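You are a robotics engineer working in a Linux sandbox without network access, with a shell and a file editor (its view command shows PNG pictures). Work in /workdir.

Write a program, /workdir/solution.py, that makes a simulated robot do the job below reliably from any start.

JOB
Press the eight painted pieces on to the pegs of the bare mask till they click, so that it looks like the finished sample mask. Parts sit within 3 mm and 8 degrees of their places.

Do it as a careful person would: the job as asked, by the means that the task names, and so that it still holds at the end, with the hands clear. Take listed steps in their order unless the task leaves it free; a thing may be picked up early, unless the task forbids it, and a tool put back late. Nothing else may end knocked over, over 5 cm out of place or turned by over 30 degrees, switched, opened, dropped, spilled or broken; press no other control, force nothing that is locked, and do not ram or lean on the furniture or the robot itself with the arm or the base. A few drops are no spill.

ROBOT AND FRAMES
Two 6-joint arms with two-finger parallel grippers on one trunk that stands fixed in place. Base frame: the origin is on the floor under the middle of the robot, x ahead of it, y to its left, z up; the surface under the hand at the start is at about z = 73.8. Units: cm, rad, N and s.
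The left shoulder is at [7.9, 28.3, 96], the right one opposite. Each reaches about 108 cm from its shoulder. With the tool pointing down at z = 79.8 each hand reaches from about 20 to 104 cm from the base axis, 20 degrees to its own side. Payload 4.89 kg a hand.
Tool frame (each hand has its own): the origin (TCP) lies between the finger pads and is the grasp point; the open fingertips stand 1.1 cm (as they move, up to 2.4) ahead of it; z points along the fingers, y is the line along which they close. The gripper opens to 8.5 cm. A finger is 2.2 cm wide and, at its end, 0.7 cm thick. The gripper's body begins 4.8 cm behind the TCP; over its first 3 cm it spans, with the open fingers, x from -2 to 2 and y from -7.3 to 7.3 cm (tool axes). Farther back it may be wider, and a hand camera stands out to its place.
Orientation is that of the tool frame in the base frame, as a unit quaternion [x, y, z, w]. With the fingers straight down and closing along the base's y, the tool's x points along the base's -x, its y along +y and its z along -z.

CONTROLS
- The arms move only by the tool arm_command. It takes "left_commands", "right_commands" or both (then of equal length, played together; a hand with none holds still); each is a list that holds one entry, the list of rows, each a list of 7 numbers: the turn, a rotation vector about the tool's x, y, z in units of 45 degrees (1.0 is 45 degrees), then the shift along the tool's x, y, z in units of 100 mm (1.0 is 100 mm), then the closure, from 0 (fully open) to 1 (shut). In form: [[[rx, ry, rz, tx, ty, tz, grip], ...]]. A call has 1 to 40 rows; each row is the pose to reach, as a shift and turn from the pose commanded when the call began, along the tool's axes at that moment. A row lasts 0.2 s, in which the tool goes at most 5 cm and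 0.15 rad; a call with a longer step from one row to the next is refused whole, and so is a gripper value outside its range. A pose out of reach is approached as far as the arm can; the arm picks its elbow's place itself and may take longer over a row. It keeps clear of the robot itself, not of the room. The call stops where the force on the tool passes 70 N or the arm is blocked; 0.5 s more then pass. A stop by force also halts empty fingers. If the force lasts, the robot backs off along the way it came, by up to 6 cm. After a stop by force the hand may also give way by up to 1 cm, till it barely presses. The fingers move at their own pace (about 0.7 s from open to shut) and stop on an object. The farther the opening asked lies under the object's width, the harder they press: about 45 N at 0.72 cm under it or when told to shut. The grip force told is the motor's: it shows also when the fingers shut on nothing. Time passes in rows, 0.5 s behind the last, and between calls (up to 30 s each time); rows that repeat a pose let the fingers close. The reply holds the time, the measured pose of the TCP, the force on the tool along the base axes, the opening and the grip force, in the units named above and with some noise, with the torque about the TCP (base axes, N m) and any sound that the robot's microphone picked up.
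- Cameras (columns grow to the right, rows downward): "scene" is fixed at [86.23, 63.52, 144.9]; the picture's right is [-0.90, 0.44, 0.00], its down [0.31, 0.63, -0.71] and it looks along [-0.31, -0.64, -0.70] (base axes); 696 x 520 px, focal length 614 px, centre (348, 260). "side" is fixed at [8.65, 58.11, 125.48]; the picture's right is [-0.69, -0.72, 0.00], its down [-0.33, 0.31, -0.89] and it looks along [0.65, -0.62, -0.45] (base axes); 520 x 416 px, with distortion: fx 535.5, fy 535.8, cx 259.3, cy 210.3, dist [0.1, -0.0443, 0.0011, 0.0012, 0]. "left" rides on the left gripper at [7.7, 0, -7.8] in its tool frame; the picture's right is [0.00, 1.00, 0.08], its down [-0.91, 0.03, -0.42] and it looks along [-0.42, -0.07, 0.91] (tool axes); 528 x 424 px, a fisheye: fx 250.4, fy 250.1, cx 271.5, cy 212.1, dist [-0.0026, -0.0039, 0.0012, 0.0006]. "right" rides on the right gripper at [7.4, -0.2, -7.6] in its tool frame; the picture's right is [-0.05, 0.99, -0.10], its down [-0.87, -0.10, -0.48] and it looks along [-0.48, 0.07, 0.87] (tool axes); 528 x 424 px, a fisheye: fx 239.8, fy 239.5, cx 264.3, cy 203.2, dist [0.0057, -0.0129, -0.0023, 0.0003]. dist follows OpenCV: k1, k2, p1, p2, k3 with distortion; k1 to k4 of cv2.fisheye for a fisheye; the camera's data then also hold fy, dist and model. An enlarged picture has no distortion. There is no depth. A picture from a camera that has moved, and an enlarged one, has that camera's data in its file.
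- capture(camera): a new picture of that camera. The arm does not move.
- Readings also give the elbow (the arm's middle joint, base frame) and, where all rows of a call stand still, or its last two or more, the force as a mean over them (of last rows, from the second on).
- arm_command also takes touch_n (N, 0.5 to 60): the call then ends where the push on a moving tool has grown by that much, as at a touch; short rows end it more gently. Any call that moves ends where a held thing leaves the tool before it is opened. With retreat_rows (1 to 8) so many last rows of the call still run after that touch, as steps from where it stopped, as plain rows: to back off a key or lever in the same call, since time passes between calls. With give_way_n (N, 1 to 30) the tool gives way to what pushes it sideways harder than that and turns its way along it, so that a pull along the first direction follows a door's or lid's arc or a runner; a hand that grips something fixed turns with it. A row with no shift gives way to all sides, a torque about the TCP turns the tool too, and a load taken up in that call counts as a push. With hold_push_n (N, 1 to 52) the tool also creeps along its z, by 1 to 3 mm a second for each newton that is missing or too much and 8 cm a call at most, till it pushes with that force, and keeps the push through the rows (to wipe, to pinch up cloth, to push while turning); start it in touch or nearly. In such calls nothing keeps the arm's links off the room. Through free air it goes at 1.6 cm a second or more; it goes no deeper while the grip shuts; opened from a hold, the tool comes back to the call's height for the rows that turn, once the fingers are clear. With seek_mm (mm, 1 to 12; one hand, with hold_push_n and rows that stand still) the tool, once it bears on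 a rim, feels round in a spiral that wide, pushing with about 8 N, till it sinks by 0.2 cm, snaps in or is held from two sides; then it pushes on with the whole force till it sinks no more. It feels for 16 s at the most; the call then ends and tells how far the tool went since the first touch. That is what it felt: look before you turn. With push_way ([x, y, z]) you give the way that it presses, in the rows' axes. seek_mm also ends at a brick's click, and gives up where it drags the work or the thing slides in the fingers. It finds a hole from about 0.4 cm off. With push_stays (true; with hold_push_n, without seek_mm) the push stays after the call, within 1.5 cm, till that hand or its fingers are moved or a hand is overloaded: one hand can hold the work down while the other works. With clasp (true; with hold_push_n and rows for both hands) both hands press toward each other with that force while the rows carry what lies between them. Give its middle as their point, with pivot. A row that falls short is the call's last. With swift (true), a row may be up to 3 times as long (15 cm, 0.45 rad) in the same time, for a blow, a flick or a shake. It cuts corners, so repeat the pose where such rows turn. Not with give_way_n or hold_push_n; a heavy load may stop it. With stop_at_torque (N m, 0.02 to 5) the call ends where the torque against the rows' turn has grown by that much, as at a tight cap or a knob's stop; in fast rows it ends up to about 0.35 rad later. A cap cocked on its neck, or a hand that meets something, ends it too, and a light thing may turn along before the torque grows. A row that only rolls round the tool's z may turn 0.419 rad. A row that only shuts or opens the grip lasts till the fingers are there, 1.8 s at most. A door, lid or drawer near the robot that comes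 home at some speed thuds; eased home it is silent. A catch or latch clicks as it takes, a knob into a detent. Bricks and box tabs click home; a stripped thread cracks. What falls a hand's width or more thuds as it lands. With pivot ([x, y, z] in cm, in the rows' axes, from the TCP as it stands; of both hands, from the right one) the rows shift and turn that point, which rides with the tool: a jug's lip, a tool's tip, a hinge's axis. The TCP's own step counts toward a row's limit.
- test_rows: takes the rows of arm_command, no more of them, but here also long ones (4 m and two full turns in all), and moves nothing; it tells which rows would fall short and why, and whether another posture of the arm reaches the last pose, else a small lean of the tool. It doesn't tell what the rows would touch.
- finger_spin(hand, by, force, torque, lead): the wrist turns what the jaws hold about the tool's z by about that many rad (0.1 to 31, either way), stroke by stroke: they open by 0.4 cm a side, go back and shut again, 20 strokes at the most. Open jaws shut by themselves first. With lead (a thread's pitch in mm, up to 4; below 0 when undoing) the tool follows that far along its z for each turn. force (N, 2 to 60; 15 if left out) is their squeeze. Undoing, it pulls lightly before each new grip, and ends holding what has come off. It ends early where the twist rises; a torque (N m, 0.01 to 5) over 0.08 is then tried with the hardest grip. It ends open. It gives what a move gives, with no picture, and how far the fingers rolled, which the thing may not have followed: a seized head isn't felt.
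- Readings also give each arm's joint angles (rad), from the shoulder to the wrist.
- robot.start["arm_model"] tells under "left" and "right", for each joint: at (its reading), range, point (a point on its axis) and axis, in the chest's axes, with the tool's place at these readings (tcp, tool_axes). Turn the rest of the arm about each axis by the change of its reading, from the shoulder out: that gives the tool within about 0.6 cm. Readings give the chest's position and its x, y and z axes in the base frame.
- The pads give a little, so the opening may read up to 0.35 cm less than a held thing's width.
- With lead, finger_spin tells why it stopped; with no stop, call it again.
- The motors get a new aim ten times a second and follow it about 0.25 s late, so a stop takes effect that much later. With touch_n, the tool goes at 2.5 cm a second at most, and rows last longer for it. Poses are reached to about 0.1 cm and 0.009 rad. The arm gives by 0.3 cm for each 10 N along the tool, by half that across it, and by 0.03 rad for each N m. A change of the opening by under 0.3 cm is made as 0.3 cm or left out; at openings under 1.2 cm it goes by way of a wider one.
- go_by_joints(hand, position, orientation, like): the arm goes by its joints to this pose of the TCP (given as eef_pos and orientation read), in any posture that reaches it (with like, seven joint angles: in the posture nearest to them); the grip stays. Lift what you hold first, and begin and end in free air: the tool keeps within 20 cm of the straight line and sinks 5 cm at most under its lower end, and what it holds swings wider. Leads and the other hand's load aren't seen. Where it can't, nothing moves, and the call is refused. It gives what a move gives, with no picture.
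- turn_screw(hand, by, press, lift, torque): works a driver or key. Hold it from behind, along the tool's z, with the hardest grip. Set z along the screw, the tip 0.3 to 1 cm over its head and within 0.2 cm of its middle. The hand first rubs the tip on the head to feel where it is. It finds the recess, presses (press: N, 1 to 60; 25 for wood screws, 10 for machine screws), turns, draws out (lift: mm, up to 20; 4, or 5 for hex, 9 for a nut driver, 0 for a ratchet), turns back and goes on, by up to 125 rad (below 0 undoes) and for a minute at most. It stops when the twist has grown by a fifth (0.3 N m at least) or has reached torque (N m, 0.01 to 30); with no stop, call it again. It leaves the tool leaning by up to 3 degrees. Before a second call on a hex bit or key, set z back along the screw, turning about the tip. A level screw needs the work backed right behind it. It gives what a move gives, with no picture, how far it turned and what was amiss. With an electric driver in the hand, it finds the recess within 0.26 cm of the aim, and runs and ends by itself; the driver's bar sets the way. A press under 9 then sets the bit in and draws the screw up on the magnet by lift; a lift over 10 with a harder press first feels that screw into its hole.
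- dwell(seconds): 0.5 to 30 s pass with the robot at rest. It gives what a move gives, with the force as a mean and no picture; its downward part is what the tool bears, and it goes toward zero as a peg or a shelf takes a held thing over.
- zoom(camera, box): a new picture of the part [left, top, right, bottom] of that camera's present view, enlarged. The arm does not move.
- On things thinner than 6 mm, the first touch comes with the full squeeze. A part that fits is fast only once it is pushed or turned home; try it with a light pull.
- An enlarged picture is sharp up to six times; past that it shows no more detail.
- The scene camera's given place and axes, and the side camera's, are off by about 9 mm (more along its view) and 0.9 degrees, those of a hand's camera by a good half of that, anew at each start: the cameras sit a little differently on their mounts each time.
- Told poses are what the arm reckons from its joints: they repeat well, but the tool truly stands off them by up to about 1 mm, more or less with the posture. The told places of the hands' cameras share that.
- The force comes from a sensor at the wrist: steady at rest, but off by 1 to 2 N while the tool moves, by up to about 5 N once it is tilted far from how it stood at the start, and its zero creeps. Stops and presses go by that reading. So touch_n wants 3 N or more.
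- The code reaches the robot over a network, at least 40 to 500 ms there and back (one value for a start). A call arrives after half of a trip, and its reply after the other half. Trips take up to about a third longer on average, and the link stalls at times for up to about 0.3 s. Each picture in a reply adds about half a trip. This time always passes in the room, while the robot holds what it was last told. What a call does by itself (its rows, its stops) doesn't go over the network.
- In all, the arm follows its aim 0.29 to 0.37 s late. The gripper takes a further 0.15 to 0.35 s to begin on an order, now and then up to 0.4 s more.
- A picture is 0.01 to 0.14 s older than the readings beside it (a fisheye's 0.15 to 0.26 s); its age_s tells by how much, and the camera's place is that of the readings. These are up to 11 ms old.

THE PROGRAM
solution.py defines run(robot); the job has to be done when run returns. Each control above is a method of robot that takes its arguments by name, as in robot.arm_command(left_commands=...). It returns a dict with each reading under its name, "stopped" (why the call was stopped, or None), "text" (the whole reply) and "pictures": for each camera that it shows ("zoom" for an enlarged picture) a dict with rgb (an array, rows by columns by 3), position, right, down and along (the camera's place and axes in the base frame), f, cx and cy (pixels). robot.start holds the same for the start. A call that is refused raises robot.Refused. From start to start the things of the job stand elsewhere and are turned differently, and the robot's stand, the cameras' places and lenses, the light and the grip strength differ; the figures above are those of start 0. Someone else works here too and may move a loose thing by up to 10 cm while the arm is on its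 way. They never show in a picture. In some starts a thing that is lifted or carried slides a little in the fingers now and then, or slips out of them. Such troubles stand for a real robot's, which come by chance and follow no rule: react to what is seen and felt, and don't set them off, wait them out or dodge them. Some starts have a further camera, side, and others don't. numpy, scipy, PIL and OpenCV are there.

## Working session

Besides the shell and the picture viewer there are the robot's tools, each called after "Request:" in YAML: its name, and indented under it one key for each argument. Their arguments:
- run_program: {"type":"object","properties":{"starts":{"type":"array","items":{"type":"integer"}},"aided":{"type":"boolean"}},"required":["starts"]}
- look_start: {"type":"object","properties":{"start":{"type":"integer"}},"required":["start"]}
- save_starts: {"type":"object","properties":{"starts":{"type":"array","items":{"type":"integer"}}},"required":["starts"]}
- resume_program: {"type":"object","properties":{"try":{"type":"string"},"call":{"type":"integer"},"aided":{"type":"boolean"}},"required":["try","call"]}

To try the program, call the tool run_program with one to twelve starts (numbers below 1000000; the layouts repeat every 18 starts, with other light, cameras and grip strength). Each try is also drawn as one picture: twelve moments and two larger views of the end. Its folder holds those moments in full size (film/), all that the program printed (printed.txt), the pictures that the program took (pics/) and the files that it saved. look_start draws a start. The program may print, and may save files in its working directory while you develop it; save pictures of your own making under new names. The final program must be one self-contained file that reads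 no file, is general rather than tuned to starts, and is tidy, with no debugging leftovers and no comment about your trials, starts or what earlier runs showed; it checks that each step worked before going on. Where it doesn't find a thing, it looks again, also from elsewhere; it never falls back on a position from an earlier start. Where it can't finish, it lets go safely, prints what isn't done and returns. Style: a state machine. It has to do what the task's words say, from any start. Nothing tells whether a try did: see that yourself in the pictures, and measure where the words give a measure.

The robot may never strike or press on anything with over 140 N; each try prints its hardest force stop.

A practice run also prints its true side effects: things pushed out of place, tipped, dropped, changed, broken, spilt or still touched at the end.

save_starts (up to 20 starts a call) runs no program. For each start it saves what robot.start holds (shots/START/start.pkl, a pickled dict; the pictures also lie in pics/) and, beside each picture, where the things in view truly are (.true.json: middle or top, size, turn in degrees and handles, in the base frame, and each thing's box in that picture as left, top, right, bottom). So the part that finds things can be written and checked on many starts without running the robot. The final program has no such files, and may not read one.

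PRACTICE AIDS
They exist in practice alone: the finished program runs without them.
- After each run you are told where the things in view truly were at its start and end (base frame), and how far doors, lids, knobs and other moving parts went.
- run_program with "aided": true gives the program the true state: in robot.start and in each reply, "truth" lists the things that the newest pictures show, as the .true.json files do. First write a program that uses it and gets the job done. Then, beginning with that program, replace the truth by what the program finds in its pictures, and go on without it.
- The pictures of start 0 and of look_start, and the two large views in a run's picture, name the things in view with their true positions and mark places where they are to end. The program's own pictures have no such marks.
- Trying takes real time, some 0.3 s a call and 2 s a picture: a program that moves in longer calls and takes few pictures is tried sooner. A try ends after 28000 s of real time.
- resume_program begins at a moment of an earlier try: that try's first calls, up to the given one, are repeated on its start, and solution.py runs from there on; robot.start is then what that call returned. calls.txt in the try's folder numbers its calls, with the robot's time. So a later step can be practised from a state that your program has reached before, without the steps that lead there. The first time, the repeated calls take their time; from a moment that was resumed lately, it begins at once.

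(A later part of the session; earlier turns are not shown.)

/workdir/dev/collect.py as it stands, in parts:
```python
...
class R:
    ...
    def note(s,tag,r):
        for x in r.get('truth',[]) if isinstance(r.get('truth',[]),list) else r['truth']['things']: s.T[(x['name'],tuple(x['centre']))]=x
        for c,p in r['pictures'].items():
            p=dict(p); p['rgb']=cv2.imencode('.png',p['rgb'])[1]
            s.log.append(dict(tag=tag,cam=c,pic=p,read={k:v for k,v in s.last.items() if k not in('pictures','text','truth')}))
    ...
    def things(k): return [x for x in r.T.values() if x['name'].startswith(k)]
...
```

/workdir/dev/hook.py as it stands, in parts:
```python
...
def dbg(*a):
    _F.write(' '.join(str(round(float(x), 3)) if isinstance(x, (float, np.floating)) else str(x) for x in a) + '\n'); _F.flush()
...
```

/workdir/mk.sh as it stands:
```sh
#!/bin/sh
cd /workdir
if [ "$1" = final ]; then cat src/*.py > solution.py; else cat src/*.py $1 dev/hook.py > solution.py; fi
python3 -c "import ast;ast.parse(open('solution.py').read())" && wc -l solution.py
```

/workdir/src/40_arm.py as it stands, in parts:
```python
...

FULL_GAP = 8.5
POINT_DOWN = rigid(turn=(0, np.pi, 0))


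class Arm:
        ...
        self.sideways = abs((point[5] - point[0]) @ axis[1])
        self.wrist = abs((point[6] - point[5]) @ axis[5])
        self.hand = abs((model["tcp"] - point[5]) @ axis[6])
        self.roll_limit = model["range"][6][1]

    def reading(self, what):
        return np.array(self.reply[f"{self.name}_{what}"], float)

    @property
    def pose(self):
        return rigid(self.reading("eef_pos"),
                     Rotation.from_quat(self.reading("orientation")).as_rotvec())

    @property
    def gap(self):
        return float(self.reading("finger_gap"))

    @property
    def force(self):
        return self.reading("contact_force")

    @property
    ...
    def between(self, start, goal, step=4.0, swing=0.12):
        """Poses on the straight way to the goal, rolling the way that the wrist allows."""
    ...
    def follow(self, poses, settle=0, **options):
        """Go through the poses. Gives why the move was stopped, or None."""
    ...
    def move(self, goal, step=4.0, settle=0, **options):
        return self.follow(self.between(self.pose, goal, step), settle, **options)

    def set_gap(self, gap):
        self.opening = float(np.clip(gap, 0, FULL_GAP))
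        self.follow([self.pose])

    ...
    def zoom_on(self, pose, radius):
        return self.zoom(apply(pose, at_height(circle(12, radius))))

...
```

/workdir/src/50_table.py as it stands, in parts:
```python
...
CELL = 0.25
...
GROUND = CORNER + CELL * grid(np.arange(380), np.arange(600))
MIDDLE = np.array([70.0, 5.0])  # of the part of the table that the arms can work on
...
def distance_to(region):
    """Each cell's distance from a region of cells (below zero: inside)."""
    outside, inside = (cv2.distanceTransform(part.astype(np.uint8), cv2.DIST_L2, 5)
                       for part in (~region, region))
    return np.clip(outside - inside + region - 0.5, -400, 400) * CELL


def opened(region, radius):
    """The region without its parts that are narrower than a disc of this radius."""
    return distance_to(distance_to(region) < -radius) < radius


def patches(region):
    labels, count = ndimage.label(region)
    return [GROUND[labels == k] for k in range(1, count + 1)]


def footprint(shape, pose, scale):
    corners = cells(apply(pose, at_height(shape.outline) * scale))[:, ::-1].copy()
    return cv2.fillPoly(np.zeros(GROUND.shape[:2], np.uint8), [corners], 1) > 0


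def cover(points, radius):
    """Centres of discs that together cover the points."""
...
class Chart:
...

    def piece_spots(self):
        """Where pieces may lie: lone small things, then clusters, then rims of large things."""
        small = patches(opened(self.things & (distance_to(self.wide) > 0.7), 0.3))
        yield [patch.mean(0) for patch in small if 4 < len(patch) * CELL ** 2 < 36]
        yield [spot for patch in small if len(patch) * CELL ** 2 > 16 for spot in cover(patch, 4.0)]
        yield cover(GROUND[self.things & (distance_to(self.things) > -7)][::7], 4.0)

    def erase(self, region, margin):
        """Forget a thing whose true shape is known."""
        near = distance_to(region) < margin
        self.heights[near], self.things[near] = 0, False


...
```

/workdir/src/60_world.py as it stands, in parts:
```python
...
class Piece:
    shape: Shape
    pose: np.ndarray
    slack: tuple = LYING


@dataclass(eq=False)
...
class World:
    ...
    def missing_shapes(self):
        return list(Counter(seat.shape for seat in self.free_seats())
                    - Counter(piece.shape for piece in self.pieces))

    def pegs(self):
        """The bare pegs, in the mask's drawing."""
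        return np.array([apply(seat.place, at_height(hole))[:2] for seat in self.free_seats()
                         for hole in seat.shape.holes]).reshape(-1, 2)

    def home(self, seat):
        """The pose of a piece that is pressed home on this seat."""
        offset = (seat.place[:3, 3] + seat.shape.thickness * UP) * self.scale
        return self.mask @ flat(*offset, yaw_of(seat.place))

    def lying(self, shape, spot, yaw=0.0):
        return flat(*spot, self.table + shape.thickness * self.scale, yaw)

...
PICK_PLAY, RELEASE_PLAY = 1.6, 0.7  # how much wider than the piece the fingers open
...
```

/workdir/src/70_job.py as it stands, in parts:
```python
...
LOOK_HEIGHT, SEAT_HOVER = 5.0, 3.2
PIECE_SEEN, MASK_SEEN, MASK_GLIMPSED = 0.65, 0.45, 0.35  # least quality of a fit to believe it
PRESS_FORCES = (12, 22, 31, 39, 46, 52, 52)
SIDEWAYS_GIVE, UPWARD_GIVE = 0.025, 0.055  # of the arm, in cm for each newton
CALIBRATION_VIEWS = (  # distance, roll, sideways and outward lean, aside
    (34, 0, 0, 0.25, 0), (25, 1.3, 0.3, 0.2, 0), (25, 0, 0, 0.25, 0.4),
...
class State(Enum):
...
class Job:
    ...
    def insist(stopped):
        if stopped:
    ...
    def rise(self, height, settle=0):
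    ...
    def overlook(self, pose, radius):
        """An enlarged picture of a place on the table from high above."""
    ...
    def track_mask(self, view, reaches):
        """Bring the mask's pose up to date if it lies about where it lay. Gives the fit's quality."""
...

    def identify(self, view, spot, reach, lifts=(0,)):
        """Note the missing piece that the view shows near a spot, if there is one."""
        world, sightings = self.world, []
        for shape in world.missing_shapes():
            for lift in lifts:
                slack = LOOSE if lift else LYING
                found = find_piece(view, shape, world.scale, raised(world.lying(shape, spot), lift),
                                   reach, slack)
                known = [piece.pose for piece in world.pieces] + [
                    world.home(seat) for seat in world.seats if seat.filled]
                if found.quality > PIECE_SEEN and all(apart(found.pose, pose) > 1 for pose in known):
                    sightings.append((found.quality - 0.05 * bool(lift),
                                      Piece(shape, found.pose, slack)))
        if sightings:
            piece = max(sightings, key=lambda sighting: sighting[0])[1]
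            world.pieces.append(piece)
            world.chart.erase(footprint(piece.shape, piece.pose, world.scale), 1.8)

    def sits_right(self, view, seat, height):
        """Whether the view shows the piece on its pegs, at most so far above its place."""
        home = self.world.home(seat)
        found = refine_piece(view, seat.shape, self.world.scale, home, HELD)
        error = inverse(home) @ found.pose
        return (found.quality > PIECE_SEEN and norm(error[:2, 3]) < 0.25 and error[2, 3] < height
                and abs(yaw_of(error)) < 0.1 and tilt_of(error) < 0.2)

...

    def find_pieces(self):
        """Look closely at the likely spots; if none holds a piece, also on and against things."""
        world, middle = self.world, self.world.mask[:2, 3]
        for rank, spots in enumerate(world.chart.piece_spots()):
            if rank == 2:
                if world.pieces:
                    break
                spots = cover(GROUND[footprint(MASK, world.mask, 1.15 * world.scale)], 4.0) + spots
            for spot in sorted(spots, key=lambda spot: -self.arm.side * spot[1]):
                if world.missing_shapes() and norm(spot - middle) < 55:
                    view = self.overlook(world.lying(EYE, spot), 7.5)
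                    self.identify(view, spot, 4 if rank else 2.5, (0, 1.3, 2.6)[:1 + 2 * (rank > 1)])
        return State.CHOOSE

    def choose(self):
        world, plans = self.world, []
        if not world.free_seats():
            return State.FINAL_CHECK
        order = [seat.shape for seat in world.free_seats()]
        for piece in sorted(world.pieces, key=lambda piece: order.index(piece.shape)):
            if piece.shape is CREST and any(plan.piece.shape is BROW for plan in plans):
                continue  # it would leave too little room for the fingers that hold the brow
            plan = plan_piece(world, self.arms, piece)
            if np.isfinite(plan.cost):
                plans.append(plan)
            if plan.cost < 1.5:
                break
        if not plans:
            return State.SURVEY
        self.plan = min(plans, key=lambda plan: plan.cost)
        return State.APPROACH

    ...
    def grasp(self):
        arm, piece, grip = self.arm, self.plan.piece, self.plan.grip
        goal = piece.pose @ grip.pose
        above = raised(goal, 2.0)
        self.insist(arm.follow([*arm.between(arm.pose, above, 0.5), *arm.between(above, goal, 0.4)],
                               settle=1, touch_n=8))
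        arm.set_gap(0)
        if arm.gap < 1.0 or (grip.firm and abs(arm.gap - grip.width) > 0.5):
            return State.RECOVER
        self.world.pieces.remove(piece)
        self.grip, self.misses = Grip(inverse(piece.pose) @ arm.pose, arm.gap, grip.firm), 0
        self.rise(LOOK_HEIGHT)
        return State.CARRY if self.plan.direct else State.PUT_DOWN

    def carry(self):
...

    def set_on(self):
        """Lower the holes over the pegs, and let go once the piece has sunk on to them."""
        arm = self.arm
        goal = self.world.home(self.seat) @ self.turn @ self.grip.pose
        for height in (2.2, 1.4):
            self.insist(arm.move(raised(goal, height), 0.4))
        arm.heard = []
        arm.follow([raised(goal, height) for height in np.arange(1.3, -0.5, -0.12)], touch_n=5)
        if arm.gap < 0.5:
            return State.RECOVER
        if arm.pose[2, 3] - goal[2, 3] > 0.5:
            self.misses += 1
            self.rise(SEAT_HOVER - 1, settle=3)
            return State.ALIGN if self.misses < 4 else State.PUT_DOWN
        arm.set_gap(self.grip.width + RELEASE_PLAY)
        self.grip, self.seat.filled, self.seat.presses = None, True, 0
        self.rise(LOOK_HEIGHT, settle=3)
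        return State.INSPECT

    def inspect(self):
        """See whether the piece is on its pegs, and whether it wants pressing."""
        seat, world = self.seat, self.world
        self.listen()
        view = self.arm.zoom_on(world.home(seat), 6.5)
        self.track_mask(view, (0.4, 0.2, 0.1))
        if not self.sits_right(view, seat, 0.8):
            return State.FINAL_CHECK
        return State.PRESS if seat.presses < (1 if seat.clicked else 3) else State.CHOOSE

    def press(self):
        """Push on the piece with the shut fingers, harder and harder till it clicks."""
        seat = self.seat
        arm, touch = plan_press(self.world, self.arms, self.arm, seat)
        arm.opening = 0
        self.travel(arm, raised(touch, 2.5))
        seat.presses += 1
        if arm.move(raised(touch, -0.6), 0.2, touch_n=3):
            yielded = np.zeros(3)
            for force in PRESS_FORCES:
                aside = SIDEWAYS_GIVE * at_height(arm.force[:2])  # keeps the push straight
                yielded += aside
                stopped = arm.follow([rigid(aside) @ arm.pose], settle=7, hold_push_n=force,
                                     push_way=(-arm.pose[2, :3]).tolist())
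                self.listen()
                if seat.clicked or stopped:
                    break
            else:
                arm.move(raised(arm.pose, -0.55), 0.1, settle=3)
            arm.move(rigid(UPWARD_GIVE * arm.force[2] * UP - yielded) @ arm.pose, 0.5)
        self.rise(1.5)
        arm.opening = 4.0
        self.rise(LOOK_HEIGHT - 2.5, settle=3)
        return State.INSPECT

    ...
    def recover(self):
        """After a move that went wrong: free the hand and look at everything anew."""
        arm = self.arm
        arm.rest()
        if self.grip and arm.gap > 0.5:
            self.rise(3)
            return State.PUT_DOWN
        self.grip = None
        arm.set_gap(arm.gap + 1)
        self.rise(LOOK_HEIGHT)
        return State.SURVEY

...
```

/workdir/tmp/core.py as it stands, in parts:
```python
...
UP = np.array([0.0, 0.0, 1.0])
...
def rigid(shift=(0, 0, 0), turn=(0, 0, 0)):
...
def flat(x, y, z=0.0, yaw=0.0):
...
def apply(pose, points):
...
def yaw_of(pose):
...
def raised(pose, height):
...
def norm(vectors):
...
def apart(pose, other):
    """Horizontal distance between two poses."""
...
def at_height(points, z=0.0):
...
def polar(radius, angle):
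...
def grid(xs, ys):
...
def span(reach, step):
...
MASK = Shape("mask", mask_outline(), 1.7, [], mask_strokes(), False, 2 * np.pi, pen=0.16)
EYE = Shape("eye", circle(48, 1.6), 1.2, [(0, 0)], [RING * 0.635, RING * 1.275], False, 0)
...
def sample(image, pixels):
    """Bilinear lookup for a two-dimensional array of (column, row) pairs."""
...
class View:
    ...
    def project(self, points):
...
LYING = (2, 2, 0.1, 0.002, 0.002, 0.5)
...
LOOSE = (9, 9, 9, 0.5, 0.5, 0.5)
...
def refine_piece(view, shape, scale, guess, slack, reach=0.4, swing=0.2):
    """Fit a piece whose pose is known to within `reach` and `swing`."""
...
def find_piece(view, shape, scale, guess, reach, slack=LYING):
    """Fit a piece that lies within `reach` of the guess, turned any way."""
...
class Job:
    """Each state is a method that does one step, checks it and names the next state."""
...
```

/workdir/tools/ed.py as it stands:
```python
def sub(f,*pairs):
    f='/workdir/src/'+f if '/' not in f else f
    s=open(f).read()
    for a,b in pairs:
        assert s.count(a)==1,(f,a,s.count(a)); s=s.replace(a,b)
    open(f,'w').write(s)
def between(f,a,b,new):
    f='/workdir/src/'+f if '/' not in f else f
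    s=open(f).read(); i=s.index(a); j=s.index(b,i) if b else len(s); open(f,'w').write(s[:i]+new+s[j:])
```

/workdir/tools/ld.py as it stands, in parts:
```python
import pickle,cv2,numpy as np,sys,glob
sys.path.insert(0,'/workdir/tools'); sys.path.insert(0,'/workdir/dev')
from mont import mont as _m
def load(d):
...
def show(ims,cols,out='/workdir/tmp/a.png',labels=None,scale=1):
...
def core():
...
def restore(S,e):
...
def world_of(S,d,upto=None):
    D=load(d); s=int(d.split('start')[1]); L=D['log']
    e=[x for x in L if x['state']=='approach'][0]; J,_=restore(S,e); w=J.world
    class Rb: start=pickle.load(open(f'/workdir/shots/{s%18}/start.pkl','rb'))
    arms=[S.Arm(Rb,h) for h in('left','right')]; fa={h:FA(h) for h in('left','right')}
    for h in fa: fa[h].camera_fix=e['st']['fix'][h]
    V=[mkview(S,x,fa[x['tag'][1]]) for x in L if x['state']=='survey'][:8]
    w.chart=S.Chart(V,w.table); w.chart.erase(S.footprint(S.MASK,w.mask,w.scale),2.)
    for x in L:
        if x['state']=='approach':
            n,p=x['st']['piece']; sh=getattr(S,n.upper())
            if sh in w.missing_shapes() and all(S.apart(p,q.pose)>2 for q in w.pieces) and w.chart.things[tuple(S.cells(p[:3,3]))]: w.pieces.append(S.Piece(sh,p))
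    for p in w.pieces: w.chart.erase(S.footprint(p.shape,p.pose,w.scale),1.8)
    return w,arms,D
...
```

```bash
cd /workdir && cat > /tmp/e.py <<'EOF'
import sys; sys.path.insert(0,'/workdir/tools')
from ed import *
sub('40_arm.py',
('''FULL_GAP = 8.5
''','''FULL_GAP = 8.5
SIDEWAYS_GIVE, UPWARD_GIVE = 0.025, 0.055  # of the arm, in cm for each newton
'''),
('''    def set_gap(self, gap):''','''    def push_down(self, force, shift=(0, 0, 0), **options):
        return self.follow([rigid(shift) @ self.pose], settle=7, hold_push_n=force,
                           push_way=(-self.pose[2, :3]).tolist(), **options)

    def ease(self, shift=(0, 0, 0)):
        """Take a push off again."""
        self.move(rigid(UPWARD_GIVE * max(self.force[2], 0) * UP + shift) @ self.pose, 0.5)

    def set_gap(self, gap):'''))
sub('70_job.py',
('''SIDEWAYS_GIVE, UPWARD_GIVE = 0.025, 0.055  # of the arm, in cm for each newton
''',''),
('''PIECE_SEEN, MASK_SEEN, MASK_GLIMPSED = 0.65, 0.45, 0.35  # least quality of a fit to believe it
''','''ON_PEGS = 0.6  # a piece that is less than this above its place has the pegs in its holes
PIECE_SEEN, PIECE_GLIMPSED = 0.65, 0.5  # least quality of a fit to believe it
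MASK_SEEN, MASK_GLIMPSED = 0.45, 0.35
'''),
('''                stopped = arm.follow([rigid(aside) @ arm.pose], settle=7, hold_push_n=force,
                                     push_way=(-arm.pose[2, :3]).tolist())
''','''                stopped = arm.push_down(force, aside)
'''),
('''            arm.move(rigid(UPWARD_GIVE * arm.force[2] * UP - yielded) @ arm.pose, 0.5)
''','''            arm.ease(-yielded)
'''),
('''        self.track_mask(view, (0.4, 0.2, 0.1))
        if not self.sits_right(view, seat, 0.8):
''','''        if (self.track_mask(view, (0.4, 0.2, 0.1)) < MASK_GLIMPSED
                or not self.sits_right(view, seat, 0.8)):
'''),
('''        self.rise(LOOK_HEIGHT, settle=3)
        self.identify(arm.zoom_on(place, shape.radius + 2.5), place[:2, 3], 2)
''','''        self.rise(LOOK_HEIGHT)
        world.note(self.look_for_pieces(place[:2, 3], 2.5), PIECE_GLIMPSED)
'''))
between('70_job.py','    def identify(','    def sits_right(','''    def look_for_pieces(self, spot, reach, lifts=(0,)):
        """Fit each missing kind of piece near a spot, on the table or so far above it."""
        world, sightings = self.world, []
        view = self.overlook(world.lying(EYE, spot), 7.5)
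        for shape in world.missing_shapes():
            for lift in lifts:
                slack = LOOSE if lift else LYING
                found = find_piece(view, shape, world.scale, raised(world.lying(shape, spot), lift),
                                   reach, slack)
                sightings.append(Piece(shape, found.pose, slack, found.quality - 0.05 * bool(lift)))
        return sightings

''')
between('70_job.py','    def find_pieces(','    def choose(','''    def find_pieces(self):
        """Look closely at the likely spots; if none holds a piece, also on and against things."""
        world, chart, sightings = self.world, self.world.chart, []

        def search(spots, *how):
            for spot in sorted(spots, key=lambda spot: -self.arm.side * spot[1]):
                if world.missing_shapes() and norm(spot - MIDDLE) < 60:
                    sightings.extend(self.look_for_pieces(spot, *how))
                    world.note(sightings, PIECE_SEEN)

        search(chart.lone_spots(), 2.5)
        search(chart.cluster_spots(), 4)
        world.note(sightings, PIECE_GLIMPSED)
        if not world.pieces:
            on_mask = cover(GROUND[footprint(MASK, world.mask, 1.15 * world.scale)], 4.0)
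            for spots in (on_mask, chart.rim_spots()):
                search(spots, 4, (0, 1.3, 2.6))
        return State.CHOOSE

''')
between('70_job.py','    def set_on(','    def inspect(','''    def set_on(self):
        """Lower the holes over the pegs, and let go once the piece has sunk on to them."""
        arm = self.arm
        goal = self.world.home(self.seat) @ self.turn @ self.grip.pose
        for height in (2.3, 1.55):
            self.insist(arm.move(raised(goal, height), 0.4))
        arm.heard = []
        touched = arm.follow([raised(goal, z) for z in np.arange(1.45, -0.6, -0.12)], touch_n=5)
        if arm.holds and arm.pose[2, 3] - goal[2, 3] > ON_PEGS:
            arm.push_down(8, seek_mm=3)
            arm.ease()
        if not arm.holds:
            return State.RECOVER
        if not touched or arm.pose[2, 3] - goal[2, 3] > ON_PEGS:
            self.misses += 1
            self.rise(goal[2, 3] + SEAT_HOVER - arm.pose[2, 3], settle=3)
            return State.ALIGN if self.misses < 4 else State.PUT_DOWN
        arm.set_gap(self.grip.width + RELEASE_PLAY)
        self.grip, self.seat.filled, self.seat.presses = None, True, 0
        self.rise(LOOK_HEIGHT, settle=3)
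        return State.INSPECT

''')
sub('70_job.py',('if self.grip and arm.gap > 0.5:','if self.grip and arm.holds:'),
('if arm.gap < 1.0 or (grip.firm','if not arm.holds or (grip.firm'))
sub('40_arm.py',('''    @property
    def force(self):''','''    @property
    def holds(self):
        return self.opening == 0 and self.gap > 0.8

    @property
    def force(self):'''))
between('50_table.py','    def piece_spots(','    def erase(','''    def _small_things(self):
        return patches(opened(self.things & (distance_to(self.wide) > 0.7), 0.3))

    def lone_spots(self):
        """Middles of the things that are about as large as a piece."""
        return [patch.mean(0) for patch in self._small_things() if 4 < len(patch) * CELL ** 2 < 36]

    def cluster_spots(self):
        """Spots that cover what may be several small things side by side."""
        return [spot for patch in self._small_things() if len(patch) * CELL ** 2 > 4
                for spot in cover(patch, 4.0)]

    def rim_spots(self):
        """Spots that cover the rims of all things."""
        return cover(GROUND[self.things & (distance_to(self.things) > -7)][::7], 4.0)

''')
sub('60_world.py',('''    slack: tuple = LYING
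''','''    slack: tuple = LYING
    quality: float = 1.0
'''),('''    def pegs(self):''','''    def note(self, sightings, least_quality):
        """Take the best sightings of missing pieces as true."""
        for piece in sorted(sightings, key=lambda piece: -piece.quality):
            known = [other.pose for other in self.pieces] + [
                self.home(seat) for seat in self.seats if seat.filled]
            if (piece.quality > least_quality and piece.shape in self.missing_shapes()
                    and all(apart(piece.pose, pose) > 1.5 for pose in known)):
                self.pieces.append(piece)
                self.chart.erase(footprint(piece.shape, piece.pose, self.scale), 1.8)

    def pegs(self):'''))
EOF
python3 /tmp/e.py; grep -h -A3 "== INSPECT" runs/011*/dbg.txt | grep track | awk '{print $3}' | sort -n | head -8 | xargs; grep -h "  find " runs/011*/dbg.txt | awk '{print $4,$2}' | sort -n | head -40 | xargs
```

```text
0.529 0.543 0.571 0.586 0.629 0.657 0.671 0.671
0.53 brow 0.541 crest 0.55 crest 0.564 crest 0.577 crest 0.577 crest 0.582 crest 0.582 crest 0.605 crest 0.605 crest 0.614 crest 0.627 crest 0.636 crest 0.66 nose 0.742 mouth 0.765 brow 0.766 mouth 0.795 crest 0.837 eye 0.845 brow 0.849 eye 0.849 eye 0.849 eye 0.855 brow 0.855 mouth 0.859 crest 0.859 crest 0.864 crest 0.864 crest 0.865 brow 0.871 ear 0.873 crest 0.873 eye 0.875 brow 0.877 crest 0.879 ear 0.879 mouth 0.883 mouth 0.883 mouth 0.885 brow
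```

```bash
cd /workdir && cat > dev/exp3.py <<'EOF'


_so = Job.set_on; _rng = np.random.default_rng(1)
def _set_on(s):
    if s.misses == 0:
        d = polar(_rng.uniform(0.18, 0.32), _rng.uniform(0, 6.28)); dbg('  offset', d)
        s.grip.pose = flat(*d) @ s.grip.pose
    return _so(s)
Job.set_on = _set_on
EOF
./mk.sh dev/exp3.py; python3 -c "
import json
for t in json.load(open('shots/9/pics/000_scene.true.json')) if isinstance(json.load(open('shots/9/pics/000_scene.true.json')),list) else json.load(open('shots/9/pics/000_scene.true.json')).items(): print(str(t)[:230])
"
```

```text
1595 solution.py
('time_s', 0.0)
('things', [{'name': 'bare mask', 'centre': [69.5, 6.2, 74.8], 'size': [21.9, 26.6, 2.9], 'yaw': 105.0, 'tilt': 0, 'foot_top_z': [73.3, 76.2], 'box': [239, 275, 399, 382]}, {'name': 'mask nose', 'centre': [74.4, -11.7, 74.2], 'siz
```

Request:
run_program:
  starts: [9,10]

```text
start 9: the program ran to its end; ended at 621 s after 269 calls; force stops 0; side effects: none; picture: runs/012_start9/film.png
truly, at the start (base frame, cm): bare mask middle [69.5, 6.2, 74.8], turned 105.0 degrees; mask nose middle [74.4, -11.7, 74.2], turned -71.0 degrees; mask eye middle [89.6, -12.7, 73.9], turned 10.0 degrees; mask eye middle [63.0, 33.2, 73.9], turned 122.0 degrees; mask brow middle [77.8, 31.4, 73.9], turned -28.0 degrees; mask mouth middle [92.6, -25.2, 73.9], turned -7.0 degrees; mask ear middle [58.3, 23.5, 73.9], turned -80.0 degrees; mask ear middle [69.2, -18.6, 73.9], turned 167.0 degrees; mask crest middle [41.1, 30.0, 73.9], turned 150.0 degrees; glue bottle middle [81.8, 50.6, 82.0], turned -65.0 degrees; brown paint bottle middle [44.1, 48.7, 78.2], turned -29.0 degrees
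truly, at the end (base frame, cm): bare mask middle [69.2, 6.1, 74.8], turned 105.0 degrees; mask nose middle [70.4, 6.4, 76.0], turned 105.0 degrees; mask eye middle [68.3, 1.7, 75.7], turned 40.0 degrees; mask eye middle [66.1, 9.5, 75.7], turned 108.0 degrees; mask brow middle [63.5, 4.5, 75.7], turned 106.0 degrees; mask mouth middle [76.7, 8.2, 75.7], turned 105.0 degrees; mask ear middle [66.3, 14.8, 75.7], turned -75.0 degrees; mask ear middle [71.2, -2.8, 75.7], turned 105.0 degrees; mask crest middle [59.3, 3.4, 75.7], turned 105.0 degrees; brown paint bottle middle [44.1, 48.7, 78.2], turned -29.0 degrees; ink cube middle [37.4, 65.5, 74.2], turned 131.0 degrees; washi tape middle [44.7, 69.6, 74.3], turned -50.0 degrees; green tag middle [68.7, -42.1, 75.1], turned 37.0 degrees
All eight pieces are pressed home.

start 10: the program ran to its end; ended at 585 s after 276 calls; force stops 0; side effects: none; picture: runs/012_start10/film.png
truly, at the start (base frame, cm): bare mask middle [79.0, -10.7, 75.7], turned -86.0 degrees; mask nose middle [75.1, 8.6, 75.1], turned 174.0 degrees; mask eye middle [67.5, 8.9, 74.8], turned -48.0 degrees; mask eye middle [69.4, -28.5, 74.8], turned -131.0 degrees; mask brow middle [73.4, -41.5, 74.8], turned -133.0 degrees; mask mouth middle [69.6, 16.1, 74.8], turned 49.0 degrees; mask ear middle [87.0, 10.6, 74.8], turned -74.0 degrees; mask ear middle [51.1, -22.4, 74.8], turned -144.0 degrees; mask crest middle [88.4, -27.8, 74.8], turned 126.0 degrees; green tag middle [65.8, -53.2, 76.0], turned -13.0 degrees; orange tag middle [64.0, -61.2, 76.0], turned -13.0 degrees; drying board middle [71.3, -58.6, 75.1], turned -103.0 degrees; thumb nut middle [54.9, -68.1, 74.9], turned -92.0 degrees; red tag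 middle [78.5, -56.0, 76.0], turned -13.0 degrees; blue tag middle [76.7, -64.0, 76.0], turned 167.0 degrees
truly, at the end (base frame, cm): bare mask middle [78.8, -10.5, 75.7], turned -86.0 degrees; mask nose middle [77.6, -10.5, 76.9], turned -86.0 degrees; mask eye middle [80.6, -6.4, 76.6], turned -59.0 degrees; mask eye middle [81.1, -14.3, 76.6], turned -157.0 degrees; mask brow middle [84.6, -10.1, 76.6], turned -86.0 degrees; mask mouth middle [71.3, -11.0, 76.6], turned -86.0 degrees; mask ear middle [78.7, -1.6, 76.6], turned -86.0 degrees; mask ear middle [79.9, -19.3, 76.6], turned -86.0 degrees; mask crest middle [88.7, -9.8, 76.6], turned -86.0 degrees; green tag middle [65.8, -53.2, 76.0], turned -13.0 degrees; ink cube middle [64.2, 55.1, 75.2], turned -148.0 degrees; orange tag middle [64.0, -61.2, 76.0], turned -13.0 degrees; thumb nut middle [54.9, -68.1, 74.9], turned -92.0 degrees
truly, parts that move: kit box right lid wing turns from 90 (shut) to 0 (open) degrees: 0 at the start, 0 to 0 on the way, 0 at the end
All eight pieces are pressed home.
```

```bash
cd /workdir && python3 tools/rep.py s 12; for s in 9 10; do python3 tools/rep.py c 12_$s 0 999 1500 | grep SET_ON | sed -E 's/#[0-9]+ arm_c (left|right) t=//g; s/ gap [0-9. ]+//g' | cut -d'|' -f1,2,5-8 | cut -c1-420; done
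```

```text
012_start10 SmKf EY:+ EY:+ BR:+ CR:gD CR:+ MO:+ NO:+ EA:+ EA:+ F. [('1.014', '74.172', '0.133')] snap 8 8 22 8 8 39 31 31 ['18'] 
012_start9 SmKf EY:+ EY:+ BR:+ CR:+ MO:+ NO:+ EA:+ EA:+ F. [('1.041', '73.184', '0.085')] snap 8 8 22 22 8 8 8 22 ['17'] 
9 SET_ON eye | offset [0.239 -0.078] | 176.1 [68.75, 1.81, 78.75] F [-0.2, 0.3, 0.4]{'touch_n': 5} TOUCH | 182.4 [68.51, 1.83, 77.61] F [-0.2, 1.1, 1.2]{'hold_push_n': 8, 'push_way': [0.0, -0.0, 1.0], 'seek_mm': 3} HEARD snap STOP stopped in row 8 (right hand): it sank and bears again, or is held from two sides; the commanded pose is now the measured one | 183.6 [68.51, 1.83, 77.61] F [-0.1, 0.6, 0.2]| 185.3 [68.51, 
18 SET_ON eye | offset [0.19 -0.064] | 232.2 [66.82, 9.58, 78.89] F [-0.4, 0.9, 0.1]{'touch_n': 5} TOUCH | 237.2 [66.64, 9.67, 77.75] F [0.1, 0.0, 1.2]{'hold_push_n': 8, 'push_way': [-0.1, 0.0, 1.0], 'seek_mm': 3} HEARD snap STOP stopped in row 8 (left hand): it sank and bears again, or is held from two sides; the commanded pose is now the measured one | 238.5 [66.64, 9.69, 77.77] F [0.3, -0.2, -1.9]| 240.1 [66.64, 9
27 SET_ON brow | offset [-0.198 0.104] | 283.1 [63.15, 4.57, 78.82] F [0.3, -0.1, 0.9]{'touch_n': 5} TOUCH | 287.8 [63.17, 4.78, 77.8] F [-0.4, 0.6, 2.1]{'hold_push_n': 8, 'push_way': [0.0, -0.0, 1.0], 'seek_mm': 3} STOP stopped in row 8 (left hand): it sank and bears again, or is held from two sides; the commanded pose is now the measured one | 289.0 [63.18, 4.75, 77.89] F [-0.1, -0.1, 0.3]| 290.6 [63.18, 4.75, 77.9
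36 SET_ON crest | offset [-0.249 0.16] | 344.8 [60.23, 3.6, 78.54] F [-0.1, 0.4, 0.9]{'touch_n': 5} TOUCH | 350.8 [60.4, 3.78, 77.53] F [-0.9, -0.4, 1.3]{'hold_push_n': 8, 'push_way': [-0.0, -0.0, 1.0], 'seek_mm': 3} STOP stopped in row 8 (right hand): it sank and bears again, or is held from two sides; the commanded pose is now the measured one | 352.0 [60.4, 3.78, 77.54] F [-0.6, -0.3, -0.1]| 353.8 [60.4, 3.78, 77.
45 SET_ON mouth | offset [0.253 0.044] | 398.4 [77.08, 7.98, 78.86] F [-0.7, 0.0, 0.5]{'touch_n': 5} TOUCH | 405.2 [76.81, 8.3, 77.71] F [0.3, 0.1, 0.8]{'hold_push_n': 8, 'push_way': [-0.0, 0.0, 1.0], 'seek_mm': 3} HEARD snap STOP stopped in row 8 (right hand): it sank and bears again, or is held from two sides; the commanded pose is now the measured one | 406.4 [76.81, 8.3, 77.71] F [-0.5, -0.1, 0.0]| 408.2 [76.81, 
54 SET_ON nose | offset [-0.277 -0.067] | 467.0 [70.67, 6.7, 78.77] F [0.1, 0.5, 1.0]{'touch_n': 5} TOUCH | 473.2 [70.37, 6.53, 77.63] F [0.8, -0.1, 1.3]{'hold_push_n': 8, 'push_way': [0.0, 0.0, 1.0], 'seek_mm': 3} HEARD snap STOP stopped in row 8 (left hand): it sank and bears again, or is held from two sides; the commanded pose is now the measured one | 474.5 [70.37, 6.53, 77.63] F [0.8, -0.3, -1.7]| 476.1 [70.41, 
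63 SET_ON ear | offset [0.054 -0.22] | 524.5 [71.24, -2.91, 78.82] F [-0.1, -0.4, 0.4]{'touch_n': 5} TOUCH | 529.6 [71.14, -2.8, 77.69] F [-0.2, 0.5, 0.8]{'hold_push_n': 8, 'push_way': [0.0, 0.0, 1.0], 'seek_mm': 3} HEARD snap STOP stopped in row 8 (right hand): it sank and bears again, or is held from two sides; the commanded pose is now the measured one | 530.8 [71.14, -2.8, 77.69] F [-0.3, 0.4, -0.2]| 532.4 [71.14
72 SET_ON ear | offset [-0.213 0.064] | 577.7 [66.05, 14.91, 78.76] F [-0.1, 0.3, 1.1]{'touch_n': 5} TOUCH | 583.5 [66.27, 14.81, 77.75] F [-0.5, -0.1, 1.2]{'hold_push_n': 8, 'push_way': [0.0, 0.0, 1.0], 'seek_mm': 3} STOP stopped in row 8 (left hand): it sank and bears again, or is held from two sides; the commanded pose is now the measured one | 584.7 [66.27, 14.81, 77.75] F [-0.8, 0.5, 0.5]| 586.9 [66.27, 14.81, 7
9 SET_ON eye | offset [0.239 -0.078] | 152.8 [80.98, -6.75, 79.74] F [0.4, 0.5, 1.2]{'touch_n': 5} TOUCH | 159.1 [80.69, -6.5, 78.61] F [1.0, 0.4, 1.4]{'hold_push_n': 8, 'push_way': [-0.0, -0.0, 1.0], 'seek_mm': 3} HEARD snap STOP stopped in row 8 (right hand): it sank and bears again, or is held from two sides; the commanded pose is now the measured one | 160.2 [80.69, -6.5, 78.61] F [0.7, 0.9, 1.1]| 161.6 [80.67, -
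18 SET_ON eye | offset [0.19 -0.064] | 198.3 [81.22, -14.47, 79.72] F [0.8, 0.1, 0.8]{'touch_n': 5} TOUCH | 202.6 [81.1, -14.22, 78.6] F [0.7, -0.5, 1.6]{'hold_push_n': 8, 'push_way': [-0.0, -0.0, 1.0], 'seek_mm': 3} HEARD snap STOP stopped in row 8 (right hand): it sank and bears again, or is held from two sides; the commanded pose is now the measured one | 203.7 [81.09, -14.22, 78.63] F [0.9, 0.8, -1.3]| 205.2 [81.
27 SET_ON brow | offset [-0.198 0.104] | 243.9 [85.26, -9.79, 79.78] F [0.4, 0.8, 0.7]{'touch_n': 5} TOUCH | 249.5 [85.0, -10.06, 78.75] F [0.0, 0.5, 0.7]{'hold_push_n': 8, 'push_way': [-0.0, -0.0, 1.0], 'seek_mm': 3} STOP stopped in row 8 (right hand): it sank and bears again, or is held from two sides; the commanded pose is now the measured one | 250.6 [85.0, -10.06, 78.75] F [0.4, 0.8, 1.1]| 252.5 [85.0, -10.06, 7
40 SET_ON crest | offset [-0.249 0.16] | 329.9 [88.09, -9.56, 79.6] F [0.4, 0.3, 1.4]{'touch_n': 5} TOUCH | 336.0 [87.89, -9.83, 78.51] F [0.0, -0.3, 1.5]{'hold_push_n': 8, 'push_way': [-0.1, 0.0, 1.0], 'seek_mm': 3} HEARD snap STOP stopped in row 8 (right hand): it sank and bears again, or is held from two sides; the commanded pose is now the measured one | 337.1 [87.89, -9.83, 78.51] F [1.3, -0.2, 0.1]| 338.6 [87.8
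49 SET_ON mouth | offset [0.253 0.044] | 387.3 [71.17, -11.15, 79.57] F [-0.4, -0.3, 0.4]{'touch_n': 5} TOUCH | 390.0 [71.22, -11.19, 78.67] F [-0.3, -0.4, 1.4]{'hold_push_n': 8, 'push_way': [-0.0, -0.0, 1.0], 'seek_mm': 3} HEARD snap STOP stopped in row 8 (left hand): it sank and bears again, or is held from two sides; the commanded pose is now the measured one | 391.1 [71.22, -11.18, 78.69] F [-0.2, -0.4, -1.0]| 39
58 SET_ON nose | offset [-0.277 -0.067] | 431.7 [77.28, -10.85, 79.75] F [-0.8, -0.4, 1.3]{'touch_n': 5} TOUCH | 437.0 [77.57, -10.7, 78.76] F [-0.7, -0.3, 1.9]{'hold_push_n': 8, 'push_way': [0.0, 0.0, 1.0], 'seek_mm': 3} STOP stopped in row 8 (left hand): it sank and bears again, or is held from two sides; the commanded pose is now the measured one | 438.1 [77.6, -10.72, 78.85] F [-0.4, -0.3, 0.1]| 439.6 [77.6, -10.
67 SET_ON ear | offset [0.054 -0.22] | 483.6 [78.72, -1.9, 79.78] F [-0.4, -0.5, 1.2]{'touch_n': 5} TOUCH | 488.3 [78.71, -1.66, 78.78] F [-0.4, -0.1, 1.3]{'hold_push_n': 8, 'push_way': [-0.0, 0.0, 1.0], 'seek_mm': 3} STOP stopped in row 8 (left hand): it sank and bears again, or is held from two sides; the commanded pose is now the measured one | 489.4 [78.71, -1.65, 78.78] F [-0.4, -0.2, 1.0]| 490.9 [78.71, -1.65, 
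76 SET_ON ear | offset [-0.213 0.064] | 541.8 [80.08, -19.38, 79.72] F [0.0, 0.8, 0.5]{'touch_n': 5} TOUCH | 547.9 [79.82, -19.22, 78.74] F [-0.3, 0.6, 0.8]{'hold_push_n': 8, 'push_way': [-0.0, 0.0, 1.0], 'seek_mm': 3} STOP stopped in row 8 (right hand): it sank and bears again, or is held from two sides; the commanded pose is now the measured one | 549.0 [79.83, -19.22, 78.74] F [-0.4, 0.6, 0.3]| 550.4 [79.83, -19.2
```

```bash
cd /workdir && ./mk.sh && cat > dev/t_sym.py <<'EOF'
import sys,json,glob; sys.path.insert(0,'/workdir/tools')
from ld import *
S=core(); acc={'ear':[],'mouth':[],'eye':[]}
for d in sorted(glob.glob('runs/01[12]*')):
    d=d[5:]; D=load(d); s=int(d.split('start')[1])%18
    T=[t for f in glob.glob(f'shots/{s}/pics/*.true.json') for t in json.load(open(f))['things']]
    for e in D['log']:
        if e['state']=='approach' and e['st']['piece'][0] in acc:
            J,v=restore(S,e); p=J.plan.piece; w=J.world
            f=S.refine_piece(v,p.shape,w.scale,p.pose,S.LYING,.8)
            t=[t for t in T if t['name']=='mask '+p.shape.name and np.hypot(*(np.array(t['centre'][:2])-f.pose[:2,3]))<.6]
            if f.quality<.7 or not t: continue
            y=np.radians(t[0]['yaw']); pose=f.pose
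            if p.shape.name=='eye': pose=S.flat(*pose[:3,3],y)
            elif np.cos(S.yaw_of(pose)-y-(np.pi/2 if p.shape.name=='ear' else 0))<0: pose=pose@S.flat(0,0,yaw=np.pi)
            g=S.at_height(S.grid(S.span(3.2,.02),S.span(1.9,.02)))*w.scale
            im=S.sample(v.rgb,v.project(S.apply(pose,g))).astype(float); acc[p.shape.name].append(im)
ims=[]
for k,a in acc.items():
    m=np.median(a,0); print(k,len(a)); ims+=[m,128+2*(m-m[::-1,::-1])]
show(ims,6)
EOF
python3 dev/t_sym.py
```

```text
1586 solution.py
ear 21
mouth 10
eye 20
```

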